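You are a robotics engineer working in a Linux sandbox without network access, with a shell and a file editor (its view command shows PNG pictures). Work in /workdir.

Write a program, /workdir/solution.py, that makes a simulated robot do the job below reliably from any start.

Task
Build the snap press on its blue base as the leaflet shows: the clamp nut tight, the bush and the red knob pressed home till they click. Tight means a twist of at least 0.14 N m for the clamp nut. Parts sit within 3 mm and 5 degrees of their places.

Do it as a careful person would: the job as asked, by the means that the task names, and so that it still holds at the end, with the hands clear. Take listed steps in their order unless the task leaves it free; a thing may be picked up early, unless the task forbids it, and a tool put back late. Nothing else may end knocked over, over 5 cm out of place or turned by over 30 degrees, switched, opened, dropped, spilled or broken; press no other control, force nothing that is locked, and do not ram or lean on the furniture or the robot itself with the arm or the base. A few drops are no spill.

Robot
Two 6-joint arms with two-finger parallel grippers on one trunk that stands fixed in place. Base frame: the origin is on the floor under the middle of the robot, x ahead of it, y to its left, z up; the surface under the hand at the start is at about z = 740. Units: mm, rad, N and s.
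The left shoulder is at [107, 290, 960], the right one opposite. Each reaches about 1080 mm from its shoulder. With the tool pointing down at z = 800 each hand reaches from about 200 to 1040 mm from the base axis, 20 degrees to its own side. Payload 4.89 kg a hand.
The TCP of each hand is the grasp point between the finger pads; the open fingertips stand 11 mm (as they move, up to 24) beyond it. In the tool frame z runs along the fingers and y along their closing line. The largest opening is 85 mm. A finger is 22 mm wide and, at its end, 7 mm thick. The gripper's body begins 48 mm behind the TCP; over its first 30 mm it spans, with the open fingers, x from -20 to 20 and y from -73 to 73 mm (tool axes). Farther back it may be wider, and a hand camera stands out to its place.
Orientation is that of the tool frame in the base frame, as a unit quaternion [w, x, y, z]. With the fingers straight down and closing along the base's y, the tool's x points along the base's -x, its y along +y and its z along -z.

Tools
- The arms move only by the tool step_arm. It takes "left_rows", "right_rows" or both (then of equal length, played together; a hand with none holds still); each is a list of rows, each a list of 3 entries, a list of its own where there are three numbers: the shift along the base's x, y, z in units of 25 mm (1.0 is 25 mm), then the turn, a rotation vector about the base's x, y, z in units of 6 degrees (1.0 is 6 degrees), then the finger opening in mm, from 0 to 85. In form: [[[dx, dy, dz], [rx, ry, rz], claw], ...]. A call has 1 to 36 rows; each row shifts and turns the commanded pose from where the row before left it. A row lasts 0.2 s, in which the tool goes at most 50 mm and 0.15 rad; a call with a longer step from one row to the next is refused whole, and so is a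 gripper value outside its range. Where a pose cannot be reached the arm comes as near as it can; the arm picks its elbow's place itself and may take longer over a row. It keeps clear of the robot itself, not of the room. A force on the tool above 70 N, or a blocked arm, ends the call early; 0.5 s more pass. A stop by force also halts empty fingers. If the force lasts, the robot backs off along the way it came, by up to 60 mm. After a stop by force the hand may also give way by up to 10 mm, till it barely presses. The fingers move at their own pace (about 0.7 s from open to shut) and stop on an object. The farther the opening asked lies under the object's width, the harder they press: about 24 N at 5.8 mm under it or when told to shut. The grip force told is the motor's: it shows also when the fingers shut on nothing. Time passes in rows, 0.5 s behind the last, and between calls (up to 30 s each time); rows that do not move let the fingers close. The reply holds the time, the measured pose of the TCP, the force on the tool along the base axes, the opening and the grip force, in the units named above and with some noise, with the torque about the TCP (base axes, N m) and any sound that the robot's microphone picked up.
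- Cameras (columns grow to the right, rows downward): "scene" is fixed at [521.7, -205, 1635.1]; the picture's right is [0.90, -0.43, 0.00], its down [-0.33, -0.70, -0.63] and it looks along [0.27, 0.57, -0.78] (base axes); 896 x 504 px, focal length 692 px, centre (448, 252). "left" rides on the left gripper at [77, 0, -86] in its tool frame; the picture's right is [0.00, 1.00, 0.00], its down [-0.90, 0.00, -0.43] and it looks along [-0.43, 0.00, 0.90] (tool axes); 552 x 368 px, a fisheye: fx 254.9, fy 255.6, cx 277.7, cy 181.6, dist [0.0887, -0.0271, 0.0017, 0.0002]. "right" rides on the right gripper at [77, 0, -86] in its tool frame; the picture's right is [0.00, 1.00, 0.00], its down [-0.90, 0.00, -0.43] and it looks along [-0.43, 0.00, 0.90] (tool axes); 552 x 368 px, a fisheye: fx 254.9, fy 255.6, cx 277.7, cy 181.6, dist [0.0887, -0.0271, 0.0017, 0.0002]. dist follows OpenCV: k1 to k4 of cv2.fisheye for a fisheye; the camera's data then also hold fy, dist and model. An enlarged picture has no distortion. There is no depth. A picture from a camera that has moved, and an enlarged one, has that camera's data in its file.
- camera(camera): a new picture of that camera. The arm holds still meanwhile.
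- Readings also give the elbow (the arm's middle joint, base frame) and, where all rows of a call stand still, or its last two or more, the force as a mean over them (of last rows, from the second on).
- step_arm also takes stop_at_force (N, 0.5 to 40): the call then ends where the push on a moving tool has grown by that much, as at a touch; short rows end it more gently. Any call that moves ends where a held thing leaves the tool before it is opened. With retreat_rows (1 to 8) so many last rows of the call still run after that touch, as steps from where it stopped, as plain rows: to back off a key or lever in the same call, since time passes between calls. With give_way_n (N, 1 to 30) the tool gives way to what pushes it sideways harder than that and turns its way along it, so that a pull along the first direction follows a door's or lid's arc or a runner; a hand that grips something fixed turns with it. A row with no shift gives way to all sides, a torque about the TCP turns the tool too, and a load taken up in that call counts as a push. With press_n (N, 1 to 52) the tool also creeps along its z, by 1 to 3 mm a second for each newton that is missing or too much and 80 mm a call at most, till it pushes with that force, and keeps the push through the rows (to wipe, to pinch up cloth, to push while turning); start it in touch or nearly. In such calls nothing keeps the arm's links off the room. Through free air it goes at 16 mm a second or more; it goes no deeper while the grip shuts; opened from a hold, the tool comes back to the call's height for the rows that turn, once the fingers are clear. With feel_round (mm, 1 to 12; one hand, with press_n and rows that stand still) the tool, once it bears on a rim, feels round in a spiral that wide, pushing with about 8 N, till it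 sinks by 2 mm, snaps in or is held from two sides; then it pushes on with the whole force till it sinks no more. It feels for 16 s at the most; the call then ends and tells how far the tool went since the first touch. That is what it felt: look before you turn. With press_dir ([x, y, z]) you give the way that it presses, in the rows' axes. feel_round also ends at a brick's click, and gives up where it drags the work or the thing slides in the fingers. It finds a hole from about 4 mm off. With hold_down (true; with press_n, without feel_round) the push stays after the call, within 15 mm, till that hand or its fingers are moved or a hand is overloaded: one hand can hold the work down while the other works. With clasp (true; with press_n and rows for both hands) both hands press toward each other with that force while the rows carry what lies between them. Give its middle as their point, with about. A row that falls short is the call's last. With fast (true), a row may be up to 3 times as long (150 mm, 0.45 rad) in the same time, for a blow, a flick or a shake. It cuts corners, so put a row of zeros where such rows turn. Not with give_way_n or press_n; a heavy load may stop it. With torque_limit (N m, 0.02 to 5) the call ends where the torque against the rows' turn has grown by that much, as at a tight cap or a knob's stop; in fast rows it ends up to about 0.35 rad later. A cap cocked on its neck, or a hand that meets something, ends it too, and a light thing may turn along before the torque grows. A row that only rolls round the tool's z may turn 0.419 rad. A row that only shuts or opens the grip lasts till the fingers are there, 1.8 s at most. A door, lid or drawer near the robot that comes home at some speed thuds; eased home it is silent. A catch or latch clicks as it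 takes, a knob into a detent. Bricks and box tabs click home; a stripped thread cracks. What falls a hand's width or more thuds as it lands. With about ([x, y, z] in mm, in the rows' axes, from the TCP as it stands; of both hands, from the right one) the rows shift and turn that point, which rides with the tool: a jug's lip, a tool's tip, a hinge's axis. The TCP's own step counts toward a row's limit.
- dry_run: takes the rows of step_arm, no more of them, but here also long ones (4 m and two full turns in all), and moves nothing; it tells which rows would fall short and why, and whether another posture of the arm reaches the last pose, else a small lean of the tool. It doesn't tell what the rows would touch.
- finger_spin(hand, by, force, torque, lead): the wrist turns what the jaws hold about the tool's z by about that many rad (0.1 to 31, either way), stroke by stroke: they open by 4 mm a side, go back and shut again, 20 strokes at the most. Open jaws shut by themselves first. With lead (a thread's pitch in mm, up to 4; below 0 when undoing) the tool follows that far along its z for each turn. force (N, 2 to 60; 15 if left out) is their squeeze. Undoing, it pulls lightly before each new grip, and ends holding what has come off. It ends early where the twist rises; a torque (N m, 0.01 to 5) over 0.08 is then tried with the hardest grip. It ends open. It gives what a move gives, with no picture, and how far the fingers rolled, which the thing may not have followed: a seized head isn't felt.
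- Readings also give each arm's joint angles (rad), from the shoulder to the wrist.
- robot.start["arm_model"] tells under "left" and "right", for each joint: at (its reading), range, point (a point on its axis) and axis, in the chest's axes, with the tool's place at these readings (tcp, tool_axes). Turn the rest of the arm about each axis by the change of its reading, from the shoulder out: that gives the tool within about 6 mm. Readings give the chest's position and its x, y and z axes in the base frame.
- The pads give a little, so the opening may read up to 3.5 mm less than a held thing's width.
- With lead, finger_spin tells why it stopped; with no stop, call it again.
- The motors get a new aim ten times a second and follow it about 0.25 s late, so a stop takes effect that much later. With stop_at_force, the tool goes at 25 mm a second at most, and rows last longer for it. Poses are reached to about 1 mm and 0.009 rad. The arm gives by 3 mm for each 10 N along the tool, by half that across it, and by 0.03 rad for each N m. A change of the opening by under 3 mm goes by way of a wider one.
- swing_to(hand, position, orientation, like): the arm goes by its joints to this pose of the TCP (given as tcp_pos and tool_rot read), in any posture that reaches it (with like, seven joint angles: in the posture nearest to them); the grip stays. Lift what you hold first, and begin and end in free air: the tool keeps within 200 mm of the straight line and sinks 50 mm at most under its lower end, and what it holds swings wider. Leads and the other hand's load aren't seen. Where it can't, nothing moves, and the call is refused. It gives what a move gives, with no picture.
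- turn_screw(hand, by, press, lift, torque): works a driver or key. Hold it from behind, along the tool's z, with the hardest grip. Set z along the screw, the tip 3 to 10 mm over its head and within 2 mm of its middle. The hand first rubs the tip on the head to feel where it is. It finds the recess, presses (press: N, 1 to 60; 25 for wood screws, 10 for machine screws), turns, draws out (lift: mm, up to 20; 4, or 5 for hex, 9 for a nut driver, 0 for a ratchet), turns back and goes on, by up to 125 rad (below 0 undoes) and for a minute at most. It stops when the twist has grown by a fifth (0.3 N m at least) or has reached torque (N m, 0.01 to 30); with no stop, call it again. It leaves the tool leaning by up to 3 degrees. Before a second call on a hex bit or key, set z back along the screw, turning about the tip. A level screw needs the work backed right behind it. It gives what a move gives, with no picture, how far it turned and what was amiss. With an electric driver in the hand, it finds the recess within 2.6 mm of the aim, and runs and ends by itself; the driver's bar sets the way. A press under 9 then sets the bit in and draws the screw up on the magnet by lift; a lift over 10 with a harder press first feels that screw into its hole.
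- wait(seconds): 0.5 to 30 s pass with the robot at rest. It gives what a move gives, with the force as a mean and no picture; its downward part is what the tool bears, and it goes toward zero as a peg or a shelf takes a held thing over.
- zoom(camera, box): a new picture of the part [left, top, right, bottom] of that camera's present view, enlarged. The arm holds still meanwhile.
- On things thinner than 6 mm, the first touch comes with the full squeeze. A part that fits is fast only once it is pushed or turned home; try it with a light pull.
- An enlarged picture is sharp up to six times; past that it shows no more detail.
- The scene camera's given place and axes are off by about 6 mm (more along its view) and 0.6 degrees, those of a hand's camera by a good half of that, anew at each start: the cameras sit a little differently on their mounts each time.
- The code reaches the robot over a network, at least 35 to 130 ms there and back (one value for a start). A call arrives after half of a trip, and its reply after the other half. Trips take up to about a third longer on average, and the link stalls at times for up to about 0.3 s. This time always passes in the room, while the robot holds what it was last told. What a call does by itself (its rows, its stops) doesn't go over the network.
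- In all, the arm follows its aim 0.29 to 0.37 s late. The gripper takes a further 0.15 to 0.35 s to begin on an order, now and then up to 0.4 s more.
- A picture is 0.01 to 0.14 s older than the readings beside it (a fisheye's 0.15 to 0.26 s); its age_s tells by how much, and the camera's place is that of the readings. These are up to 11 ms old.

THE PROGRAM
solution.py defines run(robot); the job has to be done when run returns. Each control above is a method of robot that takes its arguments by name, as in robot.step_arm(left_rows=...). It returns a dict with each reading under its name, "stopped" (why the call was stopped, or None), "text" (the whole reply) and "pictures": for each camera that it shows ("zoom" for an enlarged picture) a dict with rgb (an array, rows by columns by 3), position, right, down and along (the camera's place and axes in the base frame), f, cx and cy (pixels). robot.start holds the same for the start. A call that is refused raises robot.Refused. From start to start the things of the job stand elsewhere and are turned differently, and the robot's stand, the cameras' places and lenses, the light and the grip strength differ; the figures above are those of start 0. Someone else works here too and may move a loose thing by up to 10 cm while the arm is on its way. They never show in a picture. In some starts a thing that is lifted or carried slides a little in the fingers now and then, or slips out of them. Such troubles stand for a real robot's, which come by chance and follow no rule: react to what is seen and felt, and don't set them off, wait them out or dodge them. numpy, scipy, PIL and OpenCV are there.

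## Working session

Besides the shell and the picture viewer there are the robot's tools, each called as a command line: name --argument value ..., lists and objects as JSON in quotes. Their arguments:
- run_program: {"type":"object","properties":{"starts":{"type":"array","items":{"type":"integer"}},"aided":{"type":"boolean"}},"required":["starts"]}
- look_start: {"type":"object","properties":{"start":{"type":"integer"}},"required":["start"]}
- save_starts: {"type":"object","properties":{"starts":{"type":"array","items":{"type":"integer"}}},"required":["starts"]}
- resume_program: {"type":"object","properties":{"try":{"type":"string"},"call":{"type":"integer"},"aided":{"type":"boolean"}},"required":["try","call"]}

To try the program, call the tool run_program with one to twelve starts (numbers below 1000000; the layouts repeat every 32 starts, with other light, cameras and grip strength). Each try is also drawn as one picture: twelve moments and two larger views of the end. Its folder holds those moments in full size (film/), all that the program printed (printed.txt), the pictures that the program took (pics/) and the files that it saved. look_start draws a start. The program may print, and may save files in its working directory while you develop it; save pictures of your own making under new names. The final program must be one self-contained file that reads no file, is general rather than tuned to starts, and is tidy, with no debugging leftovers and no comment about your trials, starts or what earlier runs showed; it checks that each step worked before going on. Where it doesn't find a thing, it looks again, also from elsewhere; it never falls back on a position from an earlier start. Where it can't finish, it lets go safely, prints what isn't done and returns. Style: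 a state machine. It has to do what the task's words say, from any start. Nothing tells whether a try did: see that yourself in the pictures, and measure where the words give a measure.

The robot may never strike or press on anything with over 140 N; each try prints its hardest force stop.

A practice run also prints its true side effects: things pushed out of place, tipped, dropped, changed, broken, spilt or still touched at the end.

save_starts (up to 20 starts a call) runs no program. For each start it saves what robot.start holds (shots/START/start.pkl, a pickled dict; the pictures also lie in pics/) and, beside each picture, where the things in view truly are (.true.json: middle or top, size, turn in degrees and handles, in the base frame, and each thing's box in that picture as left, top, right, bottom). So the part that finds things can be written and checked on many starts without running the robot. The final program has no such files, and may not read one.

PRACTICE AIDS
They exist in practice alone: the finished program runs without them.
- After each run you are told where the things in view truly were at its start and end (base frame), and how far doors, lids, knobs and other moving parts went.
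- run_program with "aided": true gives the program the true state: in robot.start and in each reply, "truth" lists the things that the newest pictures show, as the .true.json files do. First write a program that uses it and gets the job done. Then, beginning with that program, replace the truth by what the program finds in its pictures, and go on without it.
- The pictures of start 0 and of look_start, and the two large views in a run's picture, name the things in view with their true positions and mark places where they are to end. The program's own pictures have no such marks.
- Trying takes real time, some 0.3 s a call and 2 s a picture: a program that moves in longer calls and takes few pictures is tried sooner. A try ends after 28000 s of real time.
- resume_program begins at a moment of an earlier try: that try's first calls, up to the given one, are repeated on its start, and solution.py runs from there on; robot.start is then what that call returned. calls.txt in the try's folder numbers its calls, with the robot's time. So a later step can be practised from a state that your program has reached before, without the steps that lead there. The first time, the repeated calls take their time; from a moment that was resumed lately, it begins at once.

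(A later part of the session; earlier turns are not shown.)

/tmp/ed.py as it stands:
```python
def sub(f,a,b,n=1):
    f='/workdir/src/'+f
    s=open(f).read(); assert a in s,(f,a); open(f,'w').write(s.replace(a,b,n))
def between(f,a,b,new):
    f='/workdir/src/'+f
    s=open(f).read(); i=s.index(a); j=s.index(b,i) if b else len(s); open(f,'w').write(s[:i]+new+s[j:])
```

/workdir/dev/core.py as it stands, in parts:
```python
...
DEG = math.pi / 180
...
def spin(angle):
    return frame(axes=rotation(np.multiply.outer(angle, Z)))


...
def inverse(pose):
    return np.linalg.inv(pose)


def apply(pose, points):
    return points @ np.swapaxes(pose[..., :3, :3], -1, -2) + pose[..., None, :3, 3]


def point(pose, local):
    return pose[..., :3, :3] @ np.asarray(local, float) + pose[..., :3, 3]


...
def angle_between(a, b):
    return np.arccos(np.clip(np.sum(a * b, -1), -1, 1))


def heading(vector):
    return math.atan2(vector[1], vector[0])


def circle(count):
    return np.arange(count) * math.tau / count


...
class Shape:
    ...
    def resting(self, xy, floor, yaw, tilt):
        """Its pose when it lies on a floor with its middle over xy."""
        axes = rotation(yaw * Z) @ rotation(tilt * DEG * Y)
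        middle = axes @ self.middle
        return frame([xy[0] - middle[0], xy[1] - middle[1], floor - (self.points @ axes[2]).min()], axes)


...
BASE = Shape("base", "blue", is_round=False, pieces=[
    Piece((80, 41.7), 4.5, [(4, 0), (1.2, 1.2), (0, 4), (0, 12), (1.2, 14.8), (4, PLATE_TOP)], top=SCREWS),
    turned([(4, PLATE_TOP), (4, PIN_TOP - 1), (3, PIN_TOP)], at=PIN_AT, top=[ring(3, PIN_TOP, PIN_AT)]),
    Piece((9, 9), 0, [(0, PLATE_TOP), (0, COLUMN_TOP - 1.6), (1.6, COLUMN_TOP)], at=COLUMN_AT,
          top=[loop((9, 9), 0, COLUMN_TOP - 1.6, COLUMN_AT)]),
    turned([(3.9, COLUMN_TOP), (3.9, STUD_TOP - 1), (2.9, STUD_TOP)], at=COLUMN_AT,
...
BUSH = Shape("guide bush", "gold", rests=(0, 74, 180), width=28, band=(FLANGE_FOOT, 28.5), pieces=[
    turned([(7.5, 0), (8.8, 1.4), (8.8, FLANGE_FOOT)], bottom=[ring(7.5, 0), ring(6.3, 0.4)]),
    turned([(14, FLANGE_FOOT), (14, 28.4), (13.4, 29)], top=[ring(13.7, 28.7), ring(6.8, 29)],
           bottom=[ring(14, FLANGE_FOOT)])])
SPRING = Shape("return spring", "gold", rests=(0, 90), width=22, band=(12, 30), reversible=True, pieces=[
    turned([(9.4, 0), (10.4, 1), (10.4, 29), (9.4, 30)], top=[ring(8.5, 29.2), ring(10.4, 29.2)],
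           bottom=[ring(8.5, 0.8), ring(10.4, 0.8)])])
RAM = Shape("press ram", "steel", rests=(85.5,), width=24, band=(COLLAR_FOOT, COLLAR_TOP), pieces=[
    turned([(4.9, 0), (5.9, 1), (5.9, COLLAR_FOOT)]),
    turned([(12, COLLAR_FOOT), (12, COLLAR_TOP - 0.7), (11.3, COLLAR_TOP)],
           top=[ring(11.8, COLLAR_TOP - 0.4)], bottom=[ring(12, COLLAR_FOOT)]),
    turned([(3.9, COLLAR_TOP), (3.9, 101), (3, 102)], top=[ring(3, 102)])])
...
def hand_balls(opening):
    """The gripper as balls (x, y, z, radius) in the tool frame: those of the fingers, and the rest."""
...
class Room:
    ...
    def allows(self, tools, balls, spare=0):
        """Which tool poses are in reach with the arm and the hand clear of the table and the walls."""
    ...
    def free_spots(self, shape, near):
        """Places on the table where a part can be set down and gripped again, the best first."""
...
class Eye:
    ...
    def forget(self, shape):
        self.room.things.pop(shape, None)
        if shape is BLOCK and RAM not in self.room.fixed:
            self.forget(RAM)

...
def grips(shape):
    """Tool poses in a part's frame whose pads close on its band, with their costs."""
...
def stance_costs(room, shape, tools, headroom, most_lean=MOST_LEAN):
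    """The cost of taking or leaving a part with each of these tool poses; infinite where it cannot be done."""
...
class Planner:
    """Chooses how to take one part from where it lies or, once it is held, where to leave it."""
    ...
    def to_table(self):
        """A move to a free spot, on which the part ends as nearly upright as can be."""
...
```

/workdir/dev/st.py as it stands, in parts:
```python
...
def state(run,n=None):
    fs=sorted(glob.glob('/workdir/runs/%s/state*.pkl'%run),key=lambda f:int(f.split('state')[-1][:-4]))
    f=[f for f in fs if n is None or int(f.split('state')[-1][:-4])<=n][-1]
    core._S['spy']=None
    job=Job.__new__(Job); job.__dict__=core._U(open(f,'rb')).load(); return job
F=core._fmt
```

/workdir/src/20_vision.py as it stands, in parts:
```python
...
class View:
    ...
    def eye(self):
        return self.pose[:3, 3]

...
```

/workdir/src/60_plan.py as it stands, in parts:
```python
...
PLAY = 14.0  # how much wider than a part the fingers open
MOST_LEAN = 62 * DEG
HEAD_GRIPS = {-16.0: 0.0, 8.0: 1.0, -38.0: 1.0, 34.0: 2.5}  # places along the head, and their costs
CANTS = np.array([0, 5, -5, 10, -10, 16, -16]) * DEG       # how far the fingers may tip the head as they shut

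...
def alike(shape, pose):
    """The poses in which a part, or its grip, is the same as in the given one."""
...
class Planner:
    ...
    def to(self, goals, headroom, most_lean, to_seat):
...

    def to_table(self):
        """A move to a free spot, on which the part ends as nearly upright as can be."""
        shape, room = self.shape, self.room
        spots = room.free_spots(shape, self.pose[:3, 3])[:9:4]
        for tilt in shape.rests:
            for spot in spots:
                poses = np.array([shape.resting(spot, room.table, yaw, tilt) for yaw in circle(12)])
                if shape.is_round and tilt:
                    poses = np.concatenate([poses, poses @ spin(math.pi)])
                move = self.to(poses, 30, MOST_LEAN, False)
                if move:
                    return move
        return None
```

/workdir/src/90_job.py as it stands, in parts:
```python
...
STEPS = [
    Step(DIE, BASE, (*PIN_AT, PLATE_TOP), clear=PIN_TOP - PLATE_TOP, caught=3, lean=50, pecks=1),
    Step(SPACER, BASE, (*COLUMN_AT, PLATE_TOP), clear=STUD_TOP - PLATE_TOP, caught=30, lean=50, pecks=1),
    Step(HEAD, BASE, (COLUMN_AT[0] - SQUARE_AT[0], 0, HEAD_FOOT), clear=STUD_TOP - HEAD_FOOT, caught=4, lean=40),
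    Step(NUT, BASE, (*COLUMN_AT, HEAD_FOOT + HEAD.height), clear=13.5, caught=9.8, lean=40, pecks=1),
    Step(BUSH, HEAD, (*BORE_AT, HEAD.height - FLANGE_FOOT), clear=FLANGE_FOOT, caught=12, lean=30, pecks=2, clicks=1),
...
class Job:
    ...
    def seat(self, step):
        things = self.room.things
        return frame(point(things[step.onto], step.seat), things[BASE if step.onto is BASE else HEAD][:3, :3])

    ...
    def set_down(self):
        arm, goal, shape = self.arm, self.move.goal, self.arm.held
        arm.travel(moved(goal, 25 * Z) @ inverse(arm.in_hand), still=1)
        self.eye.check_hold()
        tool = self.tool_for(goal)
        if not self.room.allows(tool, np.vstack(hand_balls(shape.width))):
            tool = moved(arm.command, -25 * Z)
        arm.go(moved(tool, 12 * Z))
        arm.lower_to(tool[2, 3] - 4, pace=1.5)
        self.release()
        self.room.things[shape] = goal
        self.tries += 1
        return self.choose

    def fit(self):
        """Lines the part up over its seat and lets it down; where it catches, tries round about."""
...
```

```bash
cd /workdir && cat src/50_eye.py
```

```text
# --------------------------------------------------------------------------- looking

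CLEAR_SIGHT = unit(np.array([-0.3, 0, 0.95]))  # tool frame: a line of sight that passes over the fingers
COLOURS = ("blue", "wood", "red", "gold", "black", "steel")
LOOSE = (HEAD, BLOCK, KNOB, BUSH, SPRING, SPACER, NUT, DIE, RAM)
RECOGNISED, CERTAIN = 0.42, 0.6
LEAFLET_LEAN, LEAFLET_DEPTH = 0.7, 170.0


def colour_masks(view, table):
    """Masks of the kit's colours, judged against the table's own tone."""
    light, red, blue = np.moveaxis(view.tone - table, -1, 0)
    hue, strength = np.arctan2(blue, red) / DEG, np.hypot(red, blue)
    masks = {"blue": (hue > 72) & (strength > 0.25),
             "wood": (hue > -50) & (hue < -12) & (strength > 0.3),
             "red": (hue > -12) & (hue < 30) & (strength > 0.6),
             "gold": (hue > -125) & (hue < -50) & (strength > 0.28),
             "black": (light < -0.75) & (strength < 0.35),
             "steel": (hue > -12) & (hue < 72) & (strength > 0.15) & (strength < 0.6) & (light > -0.75)}
    masks["glare"] = view.rgb.min(-1) > 215
    return {name: mask & ~view.blocked for name, mask in masks.items()}


def tinted(shape, masks):
    """The pixels that could belong to a part: those of its colour and, on metal, highlights."""
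    return masks[shape.colour] | (masks["glare"] & (shape.colour in ("gold", "steel")))


def morph(mask, operation, size):
    kernel = cv2.getStructuringElement(cv2.MORPH_ELLIPSE, (size, size))
    return cv2.morphologyEx(mask.astype(np.uint8), operation, kernel) > 0


@dataclass
class Blob:
    """A patch of one colour, laid out on a level plane."""
    colour: str
    pixels: np.ndarray
    places: np.ndarray
    area: float

    @property
    def middle(self):
        return self.places.mean(0)

    @property
    def yaw(self):
        return heading(np.linalg.eigh(np.cov(self.places[:, :2].T))[1][:, 1])


def find_blobs(view, colour, mask, height):
    """The patches of a mask, the largest first."""
    count, labels = cv2.connectedComponents(morph(morph(mask, cv2.MORPH_CLOSE, 5), cv2.MORPH_OPEN, 3).astype(np.uint8))
    blobs = []
    for label in range(1, count):
        pixels = np.argwhere(labels == label)[:, ::-1]
        places = view.ground(pixels, height)
        blobs.append(Blob(colour, pixels, places, len(pixels) / view.scale(places.mean(0)) ** 2))
    return sorted([blob for blob in blobs if blob.area > 45], key=lambda blob: -blob.area)


def loose_twists(shape, pose, height=0.3, tilt=0.003):
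    """How a part that lies on something may be off from where it is believed."""
    upright = shape.is_round and abs(pose[2, 2]) > 0.99
    turns = [tilt * X, tilt * Y] + ([] if upright else [0.1 * Z])
    return freedoms([4 * X, 4 * Y, height * Z], turns)


class Eye:
    """The hand camera, and what it can learn of the room."""

    def __init__(self, robot, arm, room):
        self.robot, self.arm, self.room = robot, arm, room
        self.lens = View(robot.start["pictures"]["left"])
        self.to_carrier = arm.pose[:3, :3].T @ self.lens.pose[:3, :3]
        self.mount = inverse(frame(arm.pose[:3, 3], self.lens.pose[:3, :3])) @ self.lens.pose
        self.table_tone = None
        self.overviews = []
        self.ratings = {}

    def develop(self, picture):
        view, tool = View(picture), self.arm.pose
        view.carrier = frame(tool[:3, 3], view.pose[:3, :3])
        view.pose, view.things = view.carrier @ self.mount, self.room.things
        if not self.arm.held:
            balls = np.vstack(hand_balls(np.clip(self.arm.gap, 0, WIDE)))[:-4]
            view.block(apply(tool, balls[:, :3]), balls[:, 3] + 3)
        return view

    def wide(self):
        view = self.develop(self.robot.camera(camera="left")["pictures"]["left"])
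        tones = view.tone[~view.blocked & (view.rays(view.grid)[..., 2] < -0.75)]
        if self.table_tone is not None:
            tones = tones[length((tones - self.table_tone)[:, 1:]) < 0.1]
        if len(tones) > 3000:
            self.table_tone = np.median(tones, 0)
        return view

    def close(self, centre, radius):
        """An enlarged picture of a ball of the room."""
        self.lens.pose = self.arm.pose @ frame(axes=self.to_carrier) @ self.mount
        half = float(np.clip(1.1 * radius * self.lens.scale(centre), 31, min(self.lens.size) / 2))
        u, v = np.clip(self.lens.project(centre), half, self.lens.size - half)
        return self.develop(self.robot.zoom(camera="left", box=[u - half, v - half, u + half, v + half])["pictures"]["zoom"])

    def viewpoint(self, target, distance, axes):
        return frame(target - axes @ (CAMERA_AT + distance * CLEAR_SIGHT), axes)

    def look_at(self, target, distance, yaw=None):
        """Brings the camera over a place, by preference with the given yaw; tells whether it could."""
        yaw = yaw_and_lean(self.arm.command[:3, :3])[0] if yaw is None else yaw
        leans = [(0, 0)] + [lean * DEG * np.array([math.cos(a), math.sin(a)]) for lean in (18, 32) for a in circle(8)]
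        choices = [(turn, lean, far) for turn in wrap(circle(12)) for lean in leans for far in (0, 60)]
        tools = np.array([self.viewpoint(target, distance + far, tool_axes(yaw + turn, lean))
                          for turn, lean, far in choices])
        costs = np.array([0.5 * abs(turn) + 1.5 * length(np.array(lean)) + far / 100 for turn, lean, far in choices])
        costs += 3 * np.maximum(angle_between(tools[:, :3, :3] @ CLEAR_SIGHT, -Z) - 20 * DEG, 0)
        return self.visit(tools[np.argsort(costs)])

    def visit(self, tools):
        """Goes to the first of these tool poses that has room round it and a way to it."""
        balls = np.vstack(hand_balls(self.arm.opening))
        roomy = self.room.allows(tools, balls) & (np.minimum(*self.room.tool_gaps(tools, balls, self.room.things)) > 14)
        for tool in tools[roomy][:5]:
            rows = self.arm.route(tool)
            if rows is not None:
                self.arm.play(rows, still=2)
                return True
        return False

    def map_bounds(self):
        """Finds the table's front edge, the wall beside it and the leaning leaflet in the overviews."""
        room, step = self.room, 4.0
        xs, ys = np.arange(100, 1200, step), np.arange(-100, 900, step)
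        cells = np.stack(np.meshgrid(xs, ys, [room.table], indexing="ij"), -1)[:, :, 0]
        seen, bare = np.zeros((2, len(xs), len(ys)), bool)
        for view in self.overviews:
            pixels = view.project(cells)
            shown = view.shows(pixels)
            seen |= shown
            bare |= shown & (length((view.pick(view.tone, pixels) - self.table_tone)[..., 1:]) < 0.11)
        plain = morph(bare, cv2.MORPH_OPEN, 3)
        _, labels = cv2.connectedComponents(plain.astype(np.uint8))
        bare = labels == np.argmax(np.bincount(labels[labels > 0]))

        def ends(bare, seen, along, across):
            """Where each row of table cells is seen to end."""
            last = bare.shape[1] - 1 - np.argmax(bare[:, ::-1], 1)
            beyond = seen[np.arange(len(bare)), np.minimum(last + 3, bare.shape[1] - 1)]
            good = beyond & (bare.sum(1) > 30)
            return across[good], along[last[good]]

        _, sides = ends(bare, seen, ys, xs)
        if len(sides) < 20:
            raise Setback("the table's edge is not to be seen")
        wall = np.median(sides) + 5
        middle = (ys > wall - 450) & (ys < wall - 130)
        _, fronts = ends(bare.T[middle, ::-1], seen.T[middle, ::-1], xs[::-1], ys[middle])
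        at, backs = ends(bare.T[middle], seen.T[middle], xs, ys[middle])
        if len(backs) < 15:
            raise Setback("the leaflet is not to be seen")
        slope = np.clip(theilslopes(backs, at)[0], -0.2, 0.2)
        foot = np.median(backs - slope * at)
        behind = xs[:, None] - foot - slope * ys
        past_it = ys[((plain & (behind > 16) & (behind < 60)).sum(0) > 4) & (ys < wall - 400)]
        corner = past_it.max() - 6 if len(past_it) else ys[0]
        room.front, room.right = (np.median(fronts) if len(fronts) > 10 else xs[0]), wall - 620
        leaflet = [(np.array([foot, 0, room.table]), unit(np.array([-1, slope, LEAFLET_LEAN]))), (corner * Y, -Y)]
        room.walls = [[(wall * Y, -Y)], leaflet, [((foot + LEAFLET_DEPTH) * X, -X)]]

    def recognise(self, shape, blob, wide, view):
        """The best way in which a part could lie so as to make a blob, with its rating."""
        middle, tries = blob.pixels.mean(0), []
        for floor, carrier in self.room.floors():
            if carrier is shape:
                continue
            for tilt in shape.rests:
                if shape.is_round and tilt % 180 == 0:
                    yaws = [0]
                elif shape.reach > 45:
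                    yaws = blob.yaw + np.add.outer([0, math.pi], np.arange(-24, 25, 4) * DEG).ravel()
                else:
                    yaws = circle(24)[:12 if shape.reversible else 24]
                place = wide.ground(middle, point(shape.resting((0, 0), floor, 0, tilt), shape.middle)[2])
                below = np.array([*place[:2], floor - 2])
                if carrier and carrier.distance(point(inverse(self.room.things[carrier]), below)) > 3:
                    continue
                fits = [slide(shape, shape.resting(place, floor, yaw, tilt), view, 8 + shape.reach / 5) for yaw in yaws]
                tries += best(fits, 2)
        poses = [refine(shape, pose, [view], loose_twists(shape, pose)) for _, pose in best(tries, 5)]
        return best([(self.rating(shape, pose, blob, wide, view), pose) for pose in poses])[0]

    def rating(self, shape, pose, blob, wide, view):
        covered = wide.pick(wide.silhouette(shape, pose, grow=2.5), blob.pixels).mean()
        inside = view.silhouette(shape, pose) & ~view.blocked
        coloured = tinted(shape, colour_masks(view, self.table_tone))
        filled = coloured[inside].mean() if inside.any() else 0
        rating = support(shape, pose, view) * math.sqrt(covered) * min(outline(shape, pose, view).seen / 0.6, 1)
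        if shape is HEAD:
            label = loop((14, 5), 0, HEAD.height * (pose[2, 2] > 0))
            blank = view.pick(coloured, view.project(apply(pose, label))).mean()
            rating *= 1 - 0.5 * (blank if pose[2, 2] > 0 else 1 - blank)
        return rating * min(filled / (0.15 if shape.colour == "steel" else 0.6), 1)

    def known(self, wide):
        return np.any([wide.silhouette(shape, pose, grow=3) for shape, pose in self.room.things.items()], 0)

    def forget_gone(self, wide, good, masks):
        """Forgets the loose things whose places are seen to be bare."""
        for shape, pose in list(self.room.things.items()):
            if shape in self.room.fixed or shape is RAM and BLOCK in self.room.things and pose[2, 2] > 0.9:
                continue
            inside = wide.silhouette(shape, pose)
            plain = inside & good
            for other, place in self.room.without(shape).items():
                if other is not BASE:
                    plain &= ~wide.silhouette(other, place)
            if plain.sum() > 0.8 * inside.sum() > 0 and outline(shape, pose, wide).seen > 0.8:
                if (masks[shape.colour] | masks["glare"])[plain].mean() < (0.04 if shape.colour == "steel" else 0.2):
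                    trace("gone", shape, masks[shape.colour][plain].mean())
                    self.forget(shape)

    def forget(self, shape):
        self.room.things.pop(shape, None)
        if shape is BLOCK and RAM not in self.room.fixed:
            self.forget(RAM)

    def scan(self):
        """Takes a picture, names the things in it that are new or have moved, notes the rest as clutter."""
        room, wide = self.room, self.wide()
        masks = colour_masks(wide, self.table_tone)
        ground = wide.ground(wide.grid, room.table)
        sight = ground - wide.eye
        good = room.on_table(ground, 9) & ~wide.blocked & (length(sight) < 560) & (unit(sight)[..., 2] < -0.55)
        self.forget_gone(wide, good, masks)
        for colour in COLOURS:
            for blob in find_blobs(wide, colour, masks[colour] & good & ~self.known(wide), room.table + 12):
                self.identify(blob, wide)
            if colour == BLOCK.colour and BLOCK in room.things and RAM not in room.things:
                self.find_standing_ram(wide)
        coloured = np.any([mask for colour, mask in masks.items() if colour != "black"], 0)
        rest = morph(coloured & good & ~self.known(wide), cv2.MORPH_OPEN, 5)
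        old = wide.project(np.column_stack([room.clutter, np.full(len(room.clutter), room.table + 10)]))
        new = wide.ground(np.argwhere(rest)[:, ::-1], room.table + 10)[:, :2]
        room.clutter = np.vstack([room.clutter[~(wide.shows(old) & wide.pick(good, old))],
                                  np.unique(np.round(new / 6) * 6, axis=0)])
        return wide

    def identify(self, blob, wide):
        room = self.room
        doubt = {shape: self.ratings[shape] if shape in room.things else RECOGNISED for shape in LOOSE
                 if shape.colour == blob.colour and shape not in room.fixed}
        least = 0.05 if blob.colour == "steel" else 0.4
        shapes = [shape for shape in doubt
                  if doubt[shape] < CERTAIN and least < blob.area / (shape.reach * min(shape.reach, 25)) < 6]
        if not shapes:
            return
        view = self.close(blob.middle, 1.2 * max(shape.reach for shape in shapes) + 14)
        rating, pose, shape = best([(*self.recognise(shape, blob, wide, view), shape) for shape in shapes])[0]
        trace("identify", blob.colour, blob.middle, blob.area, shape, pose, rating)
        if rating > doubt[shape]:
            room.things[shape], self.ratings[shape] = pose, rating

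    def find_standing_ram(self, wide):
        guess = frame(point(self.room.things[BLOCK], RAM_AT))
        if not wide.shows(wide.project(apply(guess, ring(14, COLLAR_TOP)))).all():
            return
        view = self.close(point(guess, RAM.middle + 15 * Z), 50)
        pose = refine(RAM, slide(RAM, guess, view, 7)[1], [view], freedoms([X, Y], [0.02 * X, 0.02 * Y]), pivot=20 * Z)
        trace("ram", pose, support(RAM, pose, view))
        if support(RAM, pose, view) > RECOGNISED:
            self.room.things[RAM], self.ratings[RAM] = pose, CERTAIN

    def confirm(self, shape):
        """Fits a loose part anew from where the camera is; tells whether it is still there."""
        guess = self.room.things[shape]
        view = self.close(point(guess, shape.middle), shape.reach + 14)
        turns = [0] if shape.is_round and abs(guess[2, 2]) > 0.97 else np.arange(-12, 13, 3) * DEG
        pivot = point(guess, shape.middle)
        _, pose = best([slide(shape, nudged(guess, pivot, np.r_[0, 0, 0, turn * Z]), view, 8) for turn in turns])[0]
        pose = refine(shape, pose, [view], loose_twists(shape, pose, tilt=0.02 if shape is RAM else 0.003))
        rating = support(shape, pose, view)
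        trace("confirm", shape, pose, rating, pose[:3, 3] - guess[:3, 3])
        if rating > RECOGNISED:
            self.room.things[shape], self.ratings[shape] = pose, max(rating, CERTAIN)
        return rating > RECOGNISED

    def check_hold(self):
        """Finds how the held part sits in the fingers now.

        One picture tells depth poorly, so the part is taken to have slid straight down at most,
        unless a swing, or a shift in any direction between the pads, fits clearly better.
        """
        arm = self.arm
        shape, tool, guess = arm.held, arm.pose, arm.part
        pad = np.array([0, 0, np.mean(shape.band)])
        pad[0] = point(inverse(guess), point(tool, (0, 0, fingertip(shape.width) - 8)))[0] * (not shape.is_round)
        view = self.close(point(guess, shape.middle), shape.reach + 14)
        view.things = {}
        closing = tool[:3, 1]
        level = unit(np.cross(closing, Z))
        up = np.cross(level, closing)
        swung = [nudged(guess, point(guess, pad), np.r_[0, 0, 0, swing * closing])
                 for swing in np.arange(-30, 31, 2 if shape.reach > 45 else 5) * DEG]
        models = [([guess], [up], [], 0.0), (swung, [up], [0.1 * closing], 0.05),
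                  (swung, [up, level], [0.1 * closing], 0.11)]
        fits = []
        for starts, ways, turns, doubt in models:
            twists = freedoms([0.15 * closing] + [2 * way for way in ways], turns)
            for _, start in [(0, guess)] + best([slide(shape, start, view, 9, ways) for start in starts], 2):
                pose = refine(shape, start, [view], twists, pad)
                far = 0.004 * length(point(pose, pad) - point(guess, pad)) + 0.1 * angle_between(pose[:3, 2], guess[:3, 2])
                fits.append((support(shape, pose, view) - doubt - far, pose))
        rating, pose = best(fits)[0]
        trace("in hand", shape, pose, rating, "level/closing/up", (point(pose, pad) - point(guess, pad)) @ np.array([level, closing, up]).T, "swing", rotvec(pose[:3, :3] @ guess[:3, :3].T) @ closing / DEG, np.array([f[0] for f in fits]).reshape(3, -1).max(1))
        if rating > 0.3:
            arm.in_hand = inverse(tool) @ pose

    def measure(self, shape, guess, heights=(0,)):
        """Fits a part on the press from two sides, at some heights over its guessed pose; gives rating and pose."""
        views, centre = [], point(guess, shape.middle + np.mean(heights) * Z)
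        yaw = yaw_and_lean(self.arm.command[:3, :3])[0]
        for turn in (0, -math.copysign(1.7, yaw)):
            if self.look_at(centre, 190, yaw + turn):
                views.append(self.close(centre, shape.reach + np.ptp(heights) / 2 + 12))
        if not views:
            raise Setback("the press cannot be looked at")
        twists = freedoms([3 * X, 3 * Y, 3 * Z], [0.03 * X, 0.03 * Y] + [0.03 * Z] * (not shape.is_round))
        tries = [slide(shape, moved(guess, height * guess[:3, 2]), views[0], 3) for height in heights]
        poses = [refine(shape, pose, views, twists) for pose in [guess] + [pose for _, pose in best(tries, 3)]]
        rating, pose = best([(np.mean([support(shape, pose, view) for view in views]), pose) for pose in poses])[0]
        trace("measure", shape, pose, rating, "off", pose[:3, 3] - guess[:3, 3])
        return rating, pose

    def find_base(self):
        wide = self.overviews[-1]
        ground = wide.ground(wide.grid, self.room.table + PLATE_TOP)
        blue = binary_fill_holes(colour_masks(wide, self.table_tone)["blue"] & self.room.on_table(ground, 15))
        blue = morph(blue, cv2.MORPH_OPEN, int(54 * wide.scale(ground[tuple(wide.size[::-1] // 2)])))
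        for blob in find_blobs(wide, "blue", blue, self.room.table + PLATE_TOP)[:2]:
            view = self.close(blob.middle, 125)
            rating, pose = self.recognise(BASE, blob, wide, view)
            trace("base", blob.middle, blob.area, pose, rating)
            if rating > 0.3:
                self.room.things[BASE] = pose
                return
        raise Setback("the base is not to be seen")

    def calibrate(self):
        """Finds the camera's true mount and the base's true pose from views all round the base."""
        room, views = self.room, []
        stances = [(0, 0, 0), (0, 25, 0), (60, 0, 0), (110, 0, 22), (130, 0, 0), (0, -22, 0),
                   (-60, 0, 0), (-90, 0, 30), (-140, 0, 0)]
        target = point(room.things[BASE], 25 * Z)
        for yaw, *lean in stances:
            axes = tool_axes(yaw * DEG, np.array(lean) * DEG)
            if self.visit(np.array([self.viewpoint(target, distance, axes) for distance in (260, 300)])):
                views.append(self.close(target, 105))
        marks = np.array([*[screw.mean(0) for screw in SCREWS], (*PIN_AT, PIN_TOP), (*COLUMN_AT, STUD_TOP)])
        for spread in (12, 2, 1):
            base, sightings = room.things[BASE], []
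            for view in views:
                view.pose = view.carrier @ self.mount
                pose = refine(BASE, slide(BASE, base, view, spread)[1], [view],
                              freedoms([3 * X, 3 * Y, 3 * Z], [0.005 * X, 0.005 * Y, 0.02 * Z]),
                              windows=np.linspace(1 + spread / 8, 0.6, 5))
                if support(BASE, pose, view) > 0.35:
                    sightings.append((view, view.project(apply(pose, marks))))
            if len(sightings) < 4:
                raise Setback("the base is not seen clearly enough")
            self.mount, room.things[BASE] = adjust_mount(self.mount, base, marks, sightings)
        room.table = room.things[BASE][2, 3]
        for view in self.overviews:
            view.pose = view.carrier @ self.mount
        self.map_bounds()


def adjust_mount(mount, base, marks, sightings):
    """The camera mount and base pose with which marks on the base fall where they were seen."""
    def unpack(x):
        return mount @ frame(x[:3], rotation(x[3:6] / 200)), moved(base, x[6:9]) @ spin(x[9] / 100)

    def misses(x):
        new_mount, new_base = unpack(x)
        for view, _ in sightings:
            view.pose = view.carrier @ new_mount
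        return np.concatenate([0.05 * x] + [(view.project(apply(new_base, marks)) - pixels).ravel()
                                            for view, pixels in sightings])

    fit = least_squares(misses, np.zeros(10), loss="soft_l1", f_scale=0.7)
    trace("adjust", fit.x, np.sqrt(np.mean(fit.fun ** 2)))
    return unpack(fit.x)
```

```bash
cd /workdir && cat src/20_vision.py; cat dev/wrap.py build.sh dev/st.py dev/ed.py dev/sum.sh; ls dev runs
```

```text
# --------------------------------------------------------------------------- pictures

SIGHT_STEPS = np.array([0.8, 2, 4, 7, 11, 16, 22, 29, 37, 46, 56, 67, 79, 92, 106, 121, 137])
CHROMA_GAIN = 2.0
EDGE_FLOOR = 0.12  # per mm: the slope of tone that counts as half an edge


class View:
    """One picture with its camera, a pinhole or a fisheye."""

    def __init__(self, picture):
        self.rgb = picture["rgb"]
        self.pose = frame(picture["position"], np.column_stack([picture[k] for k in ("right", "down", "along")]))
        self.carrier = self.pose  # the frame on which the camera is mounted
        self.focal = np.array([picture["f"], picture.get("fy", picture["f"])], float)
        self.centre = np.array([picture["cx"], picture["cy"]], float)
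        self.dist = picture.get("dist")
        self.size = np.array(self.rgb.shape[1::-1])
        self.blocked = np.zeros(self.rgb.shape[:2], bool)
        logs = np.log(cv2.GaussianBlur(self.rgb.astype(np.float32), (0, 0), 0.7) + 14)
        self.tone = np.dstack([logs[..., 1], logs[..., 0] - logs[..., 1], logs[..., 2] - logs[..., 1]])
        self.slopes = {}
        self.things = {}  # shape: pose of what may stand in the way

    @property
    def eye(self):
        return self.pose[:3, 3]

    def bend(self, angle):
        return angle * np.polyval([*self.dist[::-1], 1], angle ** 2)

    def project(self, points):
        local = (points - self.eye) @ self.pose[:3, :3]
        if self.dist is None:
            return self.centre + self.focal * local[..., :2] / np.maximum(local[..., 2:], 1)
        angle = np.arctan2(length(local[..., :2]), local[..., 2])
        return self.centre + self.focal * unit(local[..., :2]) * self.bend(angle)[..., None]

    def rays(self, pixels):
        flat = (np.asarray(pixels, float) - self.centre) / self.focal
        if self.dist is not None:
            angles = np.linspace(0, 1.5, 200)
            flat = unit(flat) * np.tan(np.interp(length(flat), self.bend(angles), angles))[..., None]
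        return unit(np.concatenate([flat, np.ones_like(flat[..., :1])], -1)) @ self.pose[:3, :3].T

    def ground(self, pixels, height):
        rays = self.rays(pixels)
        return self.eye + rays * ((height - self.eye[2]) / np.minimum(rays[..., 2], -1e-3))[..., None]

    def scale(self, place):
        """Pixels for each mm at a place."""
        if self.dist is None:
            return self.focal[0] / max((place - self.eye) @ self.pose[:3, 2], 1)
        return self.focal[0] / length(place - self.eye)

    def shows(self, pixels):
        inside = np.all((pixels > 2) & (pixels < self.size - 3), -1)
        return inside & ~self.pick(self.blocked, pixels)

    @property
    def grid(self):
        return np.stack(np.meshgrid(*map(np.arange, self.size)), -1)

    def block(self, centres, radii):
        """Marks what lies behind the given balls, or outside the lens's circle, as not shown."""
        rays = self.rays(self.grid[1::3, 1::3]).astype(np.float32)
        sight = centres - self.eye
        hidden = rays @ unit(sight).T > np.cos(np.arcsin(np.minimum(radii / length(sight), 1)))
        hidden = hidden.any(-1) | (rays @ self.pose[:3, 2] < math.cos(60 * DEG))
        self.blocked = cv2.resize(hidden.astype(np.uint8), tuple(self.size), interpolation=cv2.INTER_NEAREST) > 0

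    def pick(self, image, pixels):
        at = np.clip(np.rint(pixels), 0, self.size - 1).astype(int)
        return image[at[..., 1], at[..., 0]]

    def edges(self, blur):
        """The tone's slopes as doubled-angle vectors, so that an edge's sign does not matter."""
        blur = round(max(blur, 0.6), 1)
        if blur not in self.slopes:
            smooth = cv2.GaussianBlur(self.tone * np.float32([1, CHROMA_GAIN, CHROMA_GAIN]), (0, 0), blur)
            dy, dx = np.gradient(smooth, axis=(0, 1))
            self.slopes[blur] = ((dx + 1j * dy) ** 2).sum(-1).astype(np.complex64)
        return self.slopes[blur]

    def silhouette(self, shape, pose, grow=0.0):
        mask = np.zeros(self.blocked.shape, np.uint8)
        rim = int(2 * grow * self.scale(pose[:3, 3]))
        for piece in shape.pieces:
            hull = cv2.convexHull(np.clip(self.project(apply(pose, piece.points)), -4e3, 4e3).round().astype(np.int32))
            cv2.fillConvexPoly(mask, hull, 1)
            if rim:
                cv2.polylines(mask, [hull], True, 1, rim)
        return mask > 0


def resample(points, spacing):
    """Even steps along a closed line, with the line's direction at each."""
    closed = np.vstack([points, points[:1]])
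    run = np.concatenate([[0], np.cumsum(length(np.diff(closed, axis=0)))])
    count = int(np.clip(run[-1] / spacing, 28, 110))
    steps = (np.arange(count) + 0.5) * run[-1] / count
    along = [np.column_stack([np.interp((steps + lead) % run[-1], run, column) for column in closed.T])
             for lead in (0, -0.4, 0.4)]
    return along[0], unit(along[2] - along[1])


@dataclass
class Outline:
    """Points on the edges of a part that a view should show, and their normals in the picture."""
    points: np.ndarray
    pixels: np.ndarray
    normals: np.ndarray
    marked: np.ndarray
    seen: float

    @property
    def doubled(self):
        return (self.normals[:, 0] - 1j * self.normals[:, 1]) ** 2


def outline(shape, pose, view, spacing=1.2):
    eye = point(inverse(pose), view.eye)
    found = []
    for piece in shape.pieces:
        lines = [(mark, True) for mark in piece.top if eye[2] > mark[0, 2] + 0.12 * length(eye)]
        lines += [(mark, True) for mark in piece.bottom if eye[2] < mark[0, 2] - 0.12 * length(eye)]
        if piece.outlined:
            pixels = view.project(apply(pose, piece.points)).astype(np.float32)
            lines.append((piece.points[cv2.convexHull(pixels, returnPoints=False).ravel()], False))
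        for line, marked in lines:
            points, along = resample(line, spacing)
            sight = points[:, None] + unit(eye - points)[:, None] * SIGHT_STEPS[:, None]
            free = np.ones(len(points), bool)
            for other in shape.pieces:
                if other is not piece:
                    free &= other.distance(sight).min(1) > 0
            found.append((points[free], along[free], np.full(free.sum(), marked)))
    points, along, marked = (np.concatenate(column) for column in zip(*found))
    pixels = view.project(apply(pose, points))
    normals = unit(view.project(apply(pose, points + 0.1 * along)) - pixels)[:, ::-1] * [1, -1]
    shown = view.shows(pixels)
    sight = apply(pose, points[:, None] + unit(eye - points)[:, None] * SIGHT_STEPS[:, None])
    for other, place in view.things.items():
        if other is not shape and length(sight - point(place, other.middle)).min() < other.reach:
            shown &= other.distance(apply(inverse(place), sight)).min(1) > -0.5
    return Outline(points[shown], pixels[shown], normals[shown], marked[shown], shown.mean())


def firmness(slopes, scale):
    """Slopes squashed to unit length at most, so that faint and strong edges count alike."""
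    return slopes / (np.abs(slopes) + (EDGE_FLOOR / scale) ** 2)


def match(view, line, scale, window):
    """For each outline point: how far along its normal the picture's edge lies, and how clear it is."""
    slopes = view.edges(0.14 * scale)
    offsets = np.linspace(-1, 1, 21) * max(window * scale, 2.0)
    at = line.pixels[:, None] + line.normals[:, None] * offsets[:, None]
    sampled = map_coordinates(slopes, [at[..., 1], at[..., 0]], order=1, mode="nearest")
    strength = np.sqrt(np.maximum((sampled * line.doubled[:, None]).real, 0))
    inner = strength[:, 1:-1]
    peaks = inner * ((inner >= strength[:, :-2]) & (inner > strength[:, 2:]))
    best = np.argmax(np.sqrt(peaks) * np.exp(-(offsets[1:-1] / offsets[-1]) ** 2), 1)
    rows = np.arange(len(best))
    before, here, after = (strength[rows, best + k] for k in range(3))
    fine = np.clip(0.5 * (before - after) / np.minimum(before - 2 * here + after, -1e-9), -0.5, 0.5)
    clear = (firmness(sampled[rows, best + 1], scale) * line.doubled).real * (peaks[rows, best] > 0)
    return offsets[best + 1] + fine * (offsets[1] - offsets[0]), np.maximum(clear, 0)


def nudged(pose, pivot, twist):
    """The pose shifted by twist[:3] and turned by twist[3:] about a point."""
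    return frame(pivot + twist[:3], rotation(twist[3:])) @ moved(pose, -pivot)


def freedoms(shifts=(), turns=()):
    """Twists that a fit may use, each as long as the error to be expected along it."""
    return np.array([[*s, 0, 0, 0] for s in shifts] + [[0, 0, 0, *t] for t in turns], float)


def refine(shape, pose, views, twists, pivot=None, windows=(1.6, 1.3, 1.0, 0.8, 0.6, 0.5)):
    """Draws a pose onto the edges in the views, along the given twists."""
    pivot = shape.middle if pivot is None else pivot
    total = np.zeros(len(twists))
    for window in windows:
        centre = point(pose, pivot)
        rows, misses, weights = [], [], []
        for view in views:
            line, scale = outline(shape, pose, view), view.scale(centre)
            offset, clear = match(view, line, scale, window)
            points = apply(pose, line.points)
            flows = [view.project(points + 0.01 * (t[:3] + np.cross(t[3:], points - centre))) - line.pixels
                     for t in twists]
            rows.append(np.column_stack([np.sum(flow * line.normals, 1) for flow in flows]) * 100 / scale)
            misses.append(offset / scale)
            weights.append(clear)
        rows, misses, weights = np.vstack(rows), np.concatenate(misses), np.concatenate(weights)
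        step = np.zeros(len(twists))
        for _ in range(4):
            robust = weights / (1 + ((misses - rows @ step) / (0.35 * window)) ** 2)
            step = np.linalg.solve(rows.T * robust @ rows + np.eye(len(twists)), rows.T @ (robust * misses) - total)
        total += step
        pose = nudged(pose, centre, step @ twists)
    return pose


def slide(shape, pose, view, spread, ways=(X, Y)):
    """The best fit of the outline when only shifted along the given ways, by up to spread; with its score."""
    line, scale = outline(shape, pose, view, spacing=2.5), view.scale(point(pose, shape.middle))
    if len(line.points) < 12:
        return -1.0, pose
    slopes = firmness(view.edges(0.5 * scale), 1.5 * scale)
    steps = np.arange(-spread, spread + 0.1, 0.7)
    shifts = np.stack(np.meshgrid(*[steps] * len(ways)), -1).reshape(-1, len(ways)) @ np.array(ways)
    shifts = shifts[length(shifts) <= spread + 0.4]
    pixels = view.project(apply(pose, line.points) + shifts[:, None])
    scores = (view.pick(slopes, pixels) * line.doubled).real.mean(1)
    return scores.max(), moved(pose, shifts[scores.argmax()])


def best(fits, count=1):
    """The highest rated of some (rating, ...) tuples."""
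    return sorted(fits, key=lambda fit: -fit[0])[:count]


def support(shape, pose, view):
    """The share of the outline that lies on clear edges."""
    line, scale = outline(shape, pose, view), view.scale(point(pose, shape.middle))
    if len(line.points) < 20:
        return 0.0
    offset, clear = match(view, line, scale, 0.9)
    weights = np.where(line.marked, 1.0, 0.4 if shape.colour == "steel" else 1.0)
    return float(np.average(clear * np.exp(-(offset / (0.55 * scale + 0.3)) ** 2), weights=weights))



# ---- dev wrapper
import pickle as _pk, time as _time, traceback as _tb, zlib as _zl
np.set_printoptions(suppress=True, precision=2, linewidth=200)
def _fmt(a):
    if isinstance(a, Shape): return a.name
    if isinstance(a, np.ndarray) and a.shape == (4, 4):
        return '<%.1f %.1f %.1f t%.1f y%.0f>' % (*a[:3, 3], angle_between(a[:3, 2], Z) / DEG, heading(a[:3, 0]) / DEG)
    if isinstance(a, (float, np.floating)): return '%.2f' % a
    return str(a)
_S = {'n': 0, 't': 0, 'truth': {}}
def trace(*a): print('[%d %.0fs]' % (_S['n'], _S['t']), *map(_fmt, a), flush=True, file=_S.get('out'))
class _Spy:
    def __init__(s, robot): s.r = robot; s.start = robot.start; s.Refused = robot.Refused; s.log = [('start', {}, robot.start)]
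    def __getattr__(s, name):
        f = getattr(s.r, name)
        def call(**k):
            r = f(**k); s.log.append((name, k, r)); _S['n'] += 1; _S['t'] = r.get('time_s', _S['t'])
            for t in r.get('truth', []): _S['truth'][t['name']] = t
            ex = [l for l in r.get('text', '').split('\n') if not l.startswith(('left_', 'right_', 'time_s', 'chest', 'left joints', 'right joints'))]
            if name not in ('camera', 'zoom') and ex:
                trace('   ', name, r.get('left_tcp_pos'), 'F', r.get('left_force'), 'gap', r.get('left_finger_gap'), [e.replace('the commanded pose', 'cmd').replace('the force on the tool changed by as much as was asked', 'TOUCH').split('; cmd')[0][:170] for e in ex])
            return r
        return call
_SH = {s.name: s for s in (BASE, *LOOSE)}
class _P(_pk.Pickler):
    def persistent_id(s, o): return ('cls', o.__name__) if isinstance(o, type) and globals().get(o.__name__) is o and o.__module__ == Job.__module__ else o.name if isinstance(o, Shape) else 'robot' if isinstance(o, _Spy) else 'view' if isinstance(o, View) and o is not _S['job'].eye.lens else None
class _U(_pk.Unpickler):
    def persistent_load(s, n): return globals()[n[1]] if isinstance(n, tuple) else _S['spy'] if n == 'robot' else None if n == 'view' else _SH[n]
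_choose = Job.choose
def choose(self):
    _S['job'] = self
    if _S.get('out'):
        with open('state%d.pkl' % _S['n'], 'wb') as f: _P(f).dump({k: v for k, v in self.__dict__.items() if not callable(v) or isinstance(v, _Spy)})
    return _choose(self)
Job.choose = choose
_RESUME = None
def _run(robot):
    _S['spy'] = robot
    if _RESUME is None: job = Job(robot)
    else:
        job = Job.__new__(Job); job.__dict__ = _U(open('/workdir/runs/%s/state%d.pkl' % _RESUME, 'rb')).load(); job.park_right_arm = job.choose; _S['n'] = _RESUME[1]
    _S['job'] = job
    job.run()
def run(robot):
    spy = _Spy(robot); t = _time.time()
    if type(robot).__name__ != 'Fake': _S['out'] = open('trace.txt', 'w')
    try: _run(spy)
    except Exception: print(_tb.format_exc()[-900:])
    finally:
        trace('TRUTH', [(t['name'].split()[-1], t['centre'], t['tilt']) for t in _S['truth'].values() if t['name'] in _SH])
        print('real', round(_time.time() - t), 'cpu', round(_time.process_time()))
        if type(robot).__name__ != 'Fake':
            for _, _, r in spy.log:
                for p in r.get('pictures', {}).values():
                    if not isinstance(p['rgb'], bytes): p['rgb'] = cv2.imencode('.png', p['rgb'])[1].tobytes()
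            _pk.dump(spy.log, open('log.pkl', 'wb'))
#!/bin/sh
cd /workdir; cat src/[0-9]*.py dev/wrap.py > dev/core.py; cp dev/core.py solution.py
[ -n "$1" ] && echo "_RESUME = ('$1', $2)" >> solution.py
python3 -c "import ast;ast.parse(open('solution.py').read())"
import sys; sys.path.insert(0,'/workdir/dev')
import core,glob
from core import *
def state(run,n=None):
    fs=sorted(glob.glob('/workdir/runs/%s/state*.pkl'%run),key=lambda f:int(f.split('state')[-1][:-4]))
    f=[f for f in fs if n is None or int(f.split('state')[-1][:-4])<=n][-1]
    core._S['spy']=None
    job=Job.__new__(Job); job.__dict__=core._U(open(f,'rb')).load(); return job
F=core._fmt
def sub(f,a,b,n=1):
    f='/workdir/src/'+f
    s=open(f).read(); assert a in s,(f,a); open(f,'w').write(s.replace(a,b,n))
def between(f,a,b,new):
    f='/workdir/src/'+f
    s=open(f).read(); i=s.index(a); j=s.index(b,i) if b else len(s); open(f,'w').write(s[:i]+new+s[j:])
#!/bin/sh
# compact view of a trace
for d in "$@"; do echo "#### $d"; grep -E "SETBACK|heard|gone|lowered|felt|TRUTH|== (recover|search|set_down|press_home|review|give_up)" /workdir/runs/$d/trace.txt | sed -E 's/step_arm \[[^]]*\] F \[[^]]*\]//; s/stopped in row [0-9]+ \(left hand\)://; s/ +/ /g' | cut -c1-330; done
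dev:
ba.py
ba2.py
base.py
core.py
ed.py
fitdims.py
o1.py
o2.py
o3.py
replay.py
st.py
sum.sh
t1.py
t2.py
t3.py
t4.py
tt.py
vt.py
wrap.py

runs:
001_start0
003_start0
004_start1
005_start1
006_start1
007_start1
008_start1
009_start1
010_start1
011_start1
012_start33
013_start33
014_start0
015_start14
015_start4
015_start5
015_start8
016_start0
017_start0
017_start3
018_start0
019_start0
020_start0
020_start3
021_start0
021_start3
022_start0
023_start0
024_start1
024_start14
024_start2
024_start5
```

```bash
cd /workdir/dev && cat > t5.py <<'E'
from st import *
job=state('024_start1',230); room=job.room; arm=job.arm
print({s.name:F(p) for s,p in room.things.items()}, room.table, room.walls[0], room.walls[1])
g,c=grips(BUSH)
pose=room.things[BUSH]
P=Planner(room,BUSH,arm)
pitch=np.round(angle_between(g[:,:3,2],-Z)/DEG)
for p in np.unique(pitch):
    m=pitch==p
    tools=P.tools[:,m].reshape(-1,4,4)
    f,l=hand_balls(28)
    low=(apply(tools,f[:,:3])[...,2]-f[:,3]).min(-1)-room.table
    lowl=(apply(tools,l[:,:3])[...,2]-l[:,3]).min(-1)-room.table
    print(p,m.sum(),np.isfinite(P.costs[:,m]).sum(),low.max().round(2),lowl.max().round(1),room.allows(tools,np.vstack([f,l]),5).sum())
E
python3 t5.py
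```

```text
{'base': '<677.0 307.3 740.6 t0.0 y90>', 'palm knob': '<589.1 417.6 740.6 t0.0 y-0>', 'ram block': '<757.6 487.4 740.7 t0.0 y-12>', 'return spring': '<673.8 544.4 740.6 t0.0 y-0>', 'press ram': '<733.8 492.2 744.7 t0.1 y0>', 'lower die': '<677.1 347.6 756.7 t0.5 y90>', 'column spacer': '<676.6 262.2 756.0 t0.1 y90>', 'press head': '<676.8 304.6 800.9 t1.3 y90>', 'clamp nut': '<676.7 262.1 829.0 t0.3 y90>', 'guide bush': '<737.0 147.3 769.6 t180.0 y180>'} 740.5750022181618 [(array([  0., 597.,   0.]), array([-0., -1., -0.]))] [(array([848.  ,   0.  , 740.58]), array([-0.82,  0.  ,  0.57])), (array([ 0., 70.,  0.]), array([-0., -1., -0.]))]
0.0 42 0 -24.15 -161.0 0
10.0 84 0 -22.83 -157.6 0
20.0 84 0 -20.82 -151.1 0
30.0 96 0 -18.57 -147.3 0
40.0 96 0 -16.13 -139.0 0
50.0 96 0 -13.17 -127.1 0
60.0 96 0 -9.78 -111.8 0
70.0 96 0 -6.08 -93.7 0
80.0 98 0 -2.16 -73.3 0
90.0 98 0 1.85 -51.1 0
100.0 98 0 2.3 -28.7 0
110.0 96 0 2.48 -6.9 0
120.0 96 18 2.58 14.6 27
130.0 96 44 2.71 21.4 60
140.0 96 90 2.86 27.2 110
150.0 96 110 3.02 32.0 123
160.0 84 76 2.07 34.6 82
170.0 84 122 2.19 37.1 126
180.0 42 147 2.35 38.4 147
```

```bash
cd /workdir/dev && cat >> t5.py <<'E'
print('----')
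shape=BUSH
spots=room.free_spots(shape,pose[:3,3])[:9:4]; print(spots)
usable=np.flatnonzero(np.isfinite(P.costs.min(0)))
for spot in spots[:1]:
    poses = np.array([shape.resting(spot, room.table, yaw, 74) for yaw in circle(12)])
    poses = np.concatenate([poses, poses @ spin(math.pi)])
    L=stance_costs(room,shape,poses[:,None]@P.grips[usable],30)
    for p in np.unique(pitch[usable]):
        m=pitch[usable]==p
        t=(poses[:,None]@P.grips[usable][m]).reshape(-1,4,4)
        print(p,np.isfinite(L[:,m]).sum(), (angle_between(t[:,:3,2],-Z)/DEG).min(), room.allows(t,np.vstack([f,l]),5).sum())
m=P.to_table(); print(F(m.tool),F(m.goal))
E
python3 t5.py | sed -n '/----/,$p'
```

```text
----
[array([737.02, 147.27]), array([697.02, 127.27]), array([657.02, 147.27])]
120.0 0 45.999999999999986 0
130.0 0 56.0 0
140.0 0 65.99999999999999 0
150.0 0 76.0 0
160.0 0 85.99999999999999 0
170.0 0 96.0 0
180.0 0 106.0 0
<737.0 147.3 766.3 t180.0 y180> <737.0 147.3 769.6 t180.0 y180>
```

```bash
cd /workdir/dev && cat > e1.py <<'E'
from ed import *
between('60_plan.py','    def to_table(self):',None,'''    def to_table(self):
        """A move to a free spot, on which the part ends as nearly upright as can be."""
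        shape, room = self.shape, self.room
        spots = room.free_spots(shape, self.pose[:3, 3])[:9:4]
        tilts = [rest + more for rest in shape.rests for more in (0, TOPPLE)[:1 + bool(rest % 180)]]
        for tilt in tilts:
            for spot in spots:
                poses = np.array([shape.resting(spot, room.table, yaw, tilt) for yaw in circle(12)])
                if shape.is_round and tilt:
                    poses = np.concatenate([poses, poses @ spin(math.pi)])
                move = self.to(poses, 30, MOST_LEAN, False)
                if move:
                    return move
        return None


''')
sub('60_plan.py','MOST_LEAN = 62 * DEG\n','MOST_LEAN = 62 * DEG\nTOPPLE = 12  # degrees short of lying at which a part may be let go on the table\n')
sub('90_job.py','''        self.room.things[shape] = goal
        self.tries += 1
''','''        self.room.things[shape] = goal
        if abs(goal[2, 2]) < 0.9:
            self.eye.forget(shape)
        self.tries += 1
''')
E
python3 e1.py; cd ..; ./build.sh; cd dev; cat > t6.py <<'E'
from st import *
import time,copy
job=state('024_start1',230); room=job.room; arm=job.arm
base=dict(room.things)
for k,step in enumerate(STEPS):
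    shape=step.shape
    for tilt in shape.rests:
        room.things={s:p for s,p in base.items() if s not in [x.shape for x in STEPS[k:]] or s is RAM and shape is not RAM and k<6}
        things=room.things
        if k>4: things[BUSH]=job.seat(STEPS[4])
        if k>5: things[SPRING]=job.seat(STEPS[5])
        if k>6: things[RAM]=job.seat(STEPS[6])
        room.fixed={BASE,*[x.shape for x in STEPS[:k]]}
        things[shape]=shape.resting((640,140),room.table,1.0,tilt)
        out=[]
        t=time.time()
        for _ in range(4):
            P=Planner(room,shape,arm)
            m=P.to(alike(shape,job.seat(step)),step.clear+12,step.lean*DEG,True) or P.to_table()
            if not m: out.append('NONE'); break
            out.append('pick %.0f place %.0f -> %s'%(angle_between(m.tool[:3,2],-Z)/DEG,angle_between((m.goal@inverse(m.in_hand))[:3,2],-Z)/DEG,'SEAT' if m.to_seat else '%.0f'%(angle_between(m.goal[:3,2],Z)/DEG)))
            if m.to_seat: break
            tl=angle_between(m.goal[:3,2],Z)/DEG
            r=min(shape.rests,key=lambda r:abs(r-tl) if r<=tl+1 else 999)
            things[shape]=shape.resting(point(m.goal,shape.middle),room.table,heading(m.goal[:3,2]),r)
        print(shape.name,tilt,out,round(time.time()-t,1))
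E
python3 t6.py
```

```text
lower die 0 ['pick 0 place 0 -> SEAT'] 2.7
lower die 90 ['pick 30 place 60 -> 0', 'pick 0 place 0 -> SEAT'] 3.2
lower die 180 ['pick 60 place 30 -> 90', 'pick 50 place 40 -> SEAT'] 1.8
column spacer 0 ['pick 0 place 0 -> SEAT'] 7.2
column spacer 90 ['pick 40 place 50 -> SEAT'] 2.7
press head 0 ['pick 0 place 0 -> SEAT'] 1.2
press head 180 ['pick 0 place 0 -> 180', 'pick 0 place 0 -> 180', 'pick 0 place 0 -> 180', 'pick 0 place 0 -> 180'] 5.2
clamp nut 0 ['pick 0 place 0 -> SEAT'] 4.1
clamp nut 90 ['pick 52 place 40 -> SEAT'] 0.9
clamp nut 180 ['pick 50 place 40 -> 90', 'pick 50 place 40 -> SEAT'] 1.8
guide bush 0 ['pick 0 place 1 -> SEAT'] 5.2
guide bush 74 ['pick 27 place 50 -> 0', 'pick 0 place 1 -> SEAT'] 6.2
guide bush 180 ['pick 60 place 34 -> 86', 'pick 44 place 29 -> SEAT'] 1.7
return spring 0 ['pick 0 place 1 -> SEAT'] 6.8
return spring 90 ['pick 40 place 49 -> SEAT'] 1.3
press ram 85.5 ['pick 38 place 49 -> SEAT'] 0.8
palm knob 0 ['pick 0 place 1 -> SEAT'] 5.2
palm knob 47 ['pick 17 place 29 -> SEAT'] 2.6
palm knob 90 ['pick 56 place 39 -> SEAT'] 1.6
palm knob 180 ['pick 50 place 40 -> 90', 'pick 50 place 39 -> SEAT'] 6.0
```

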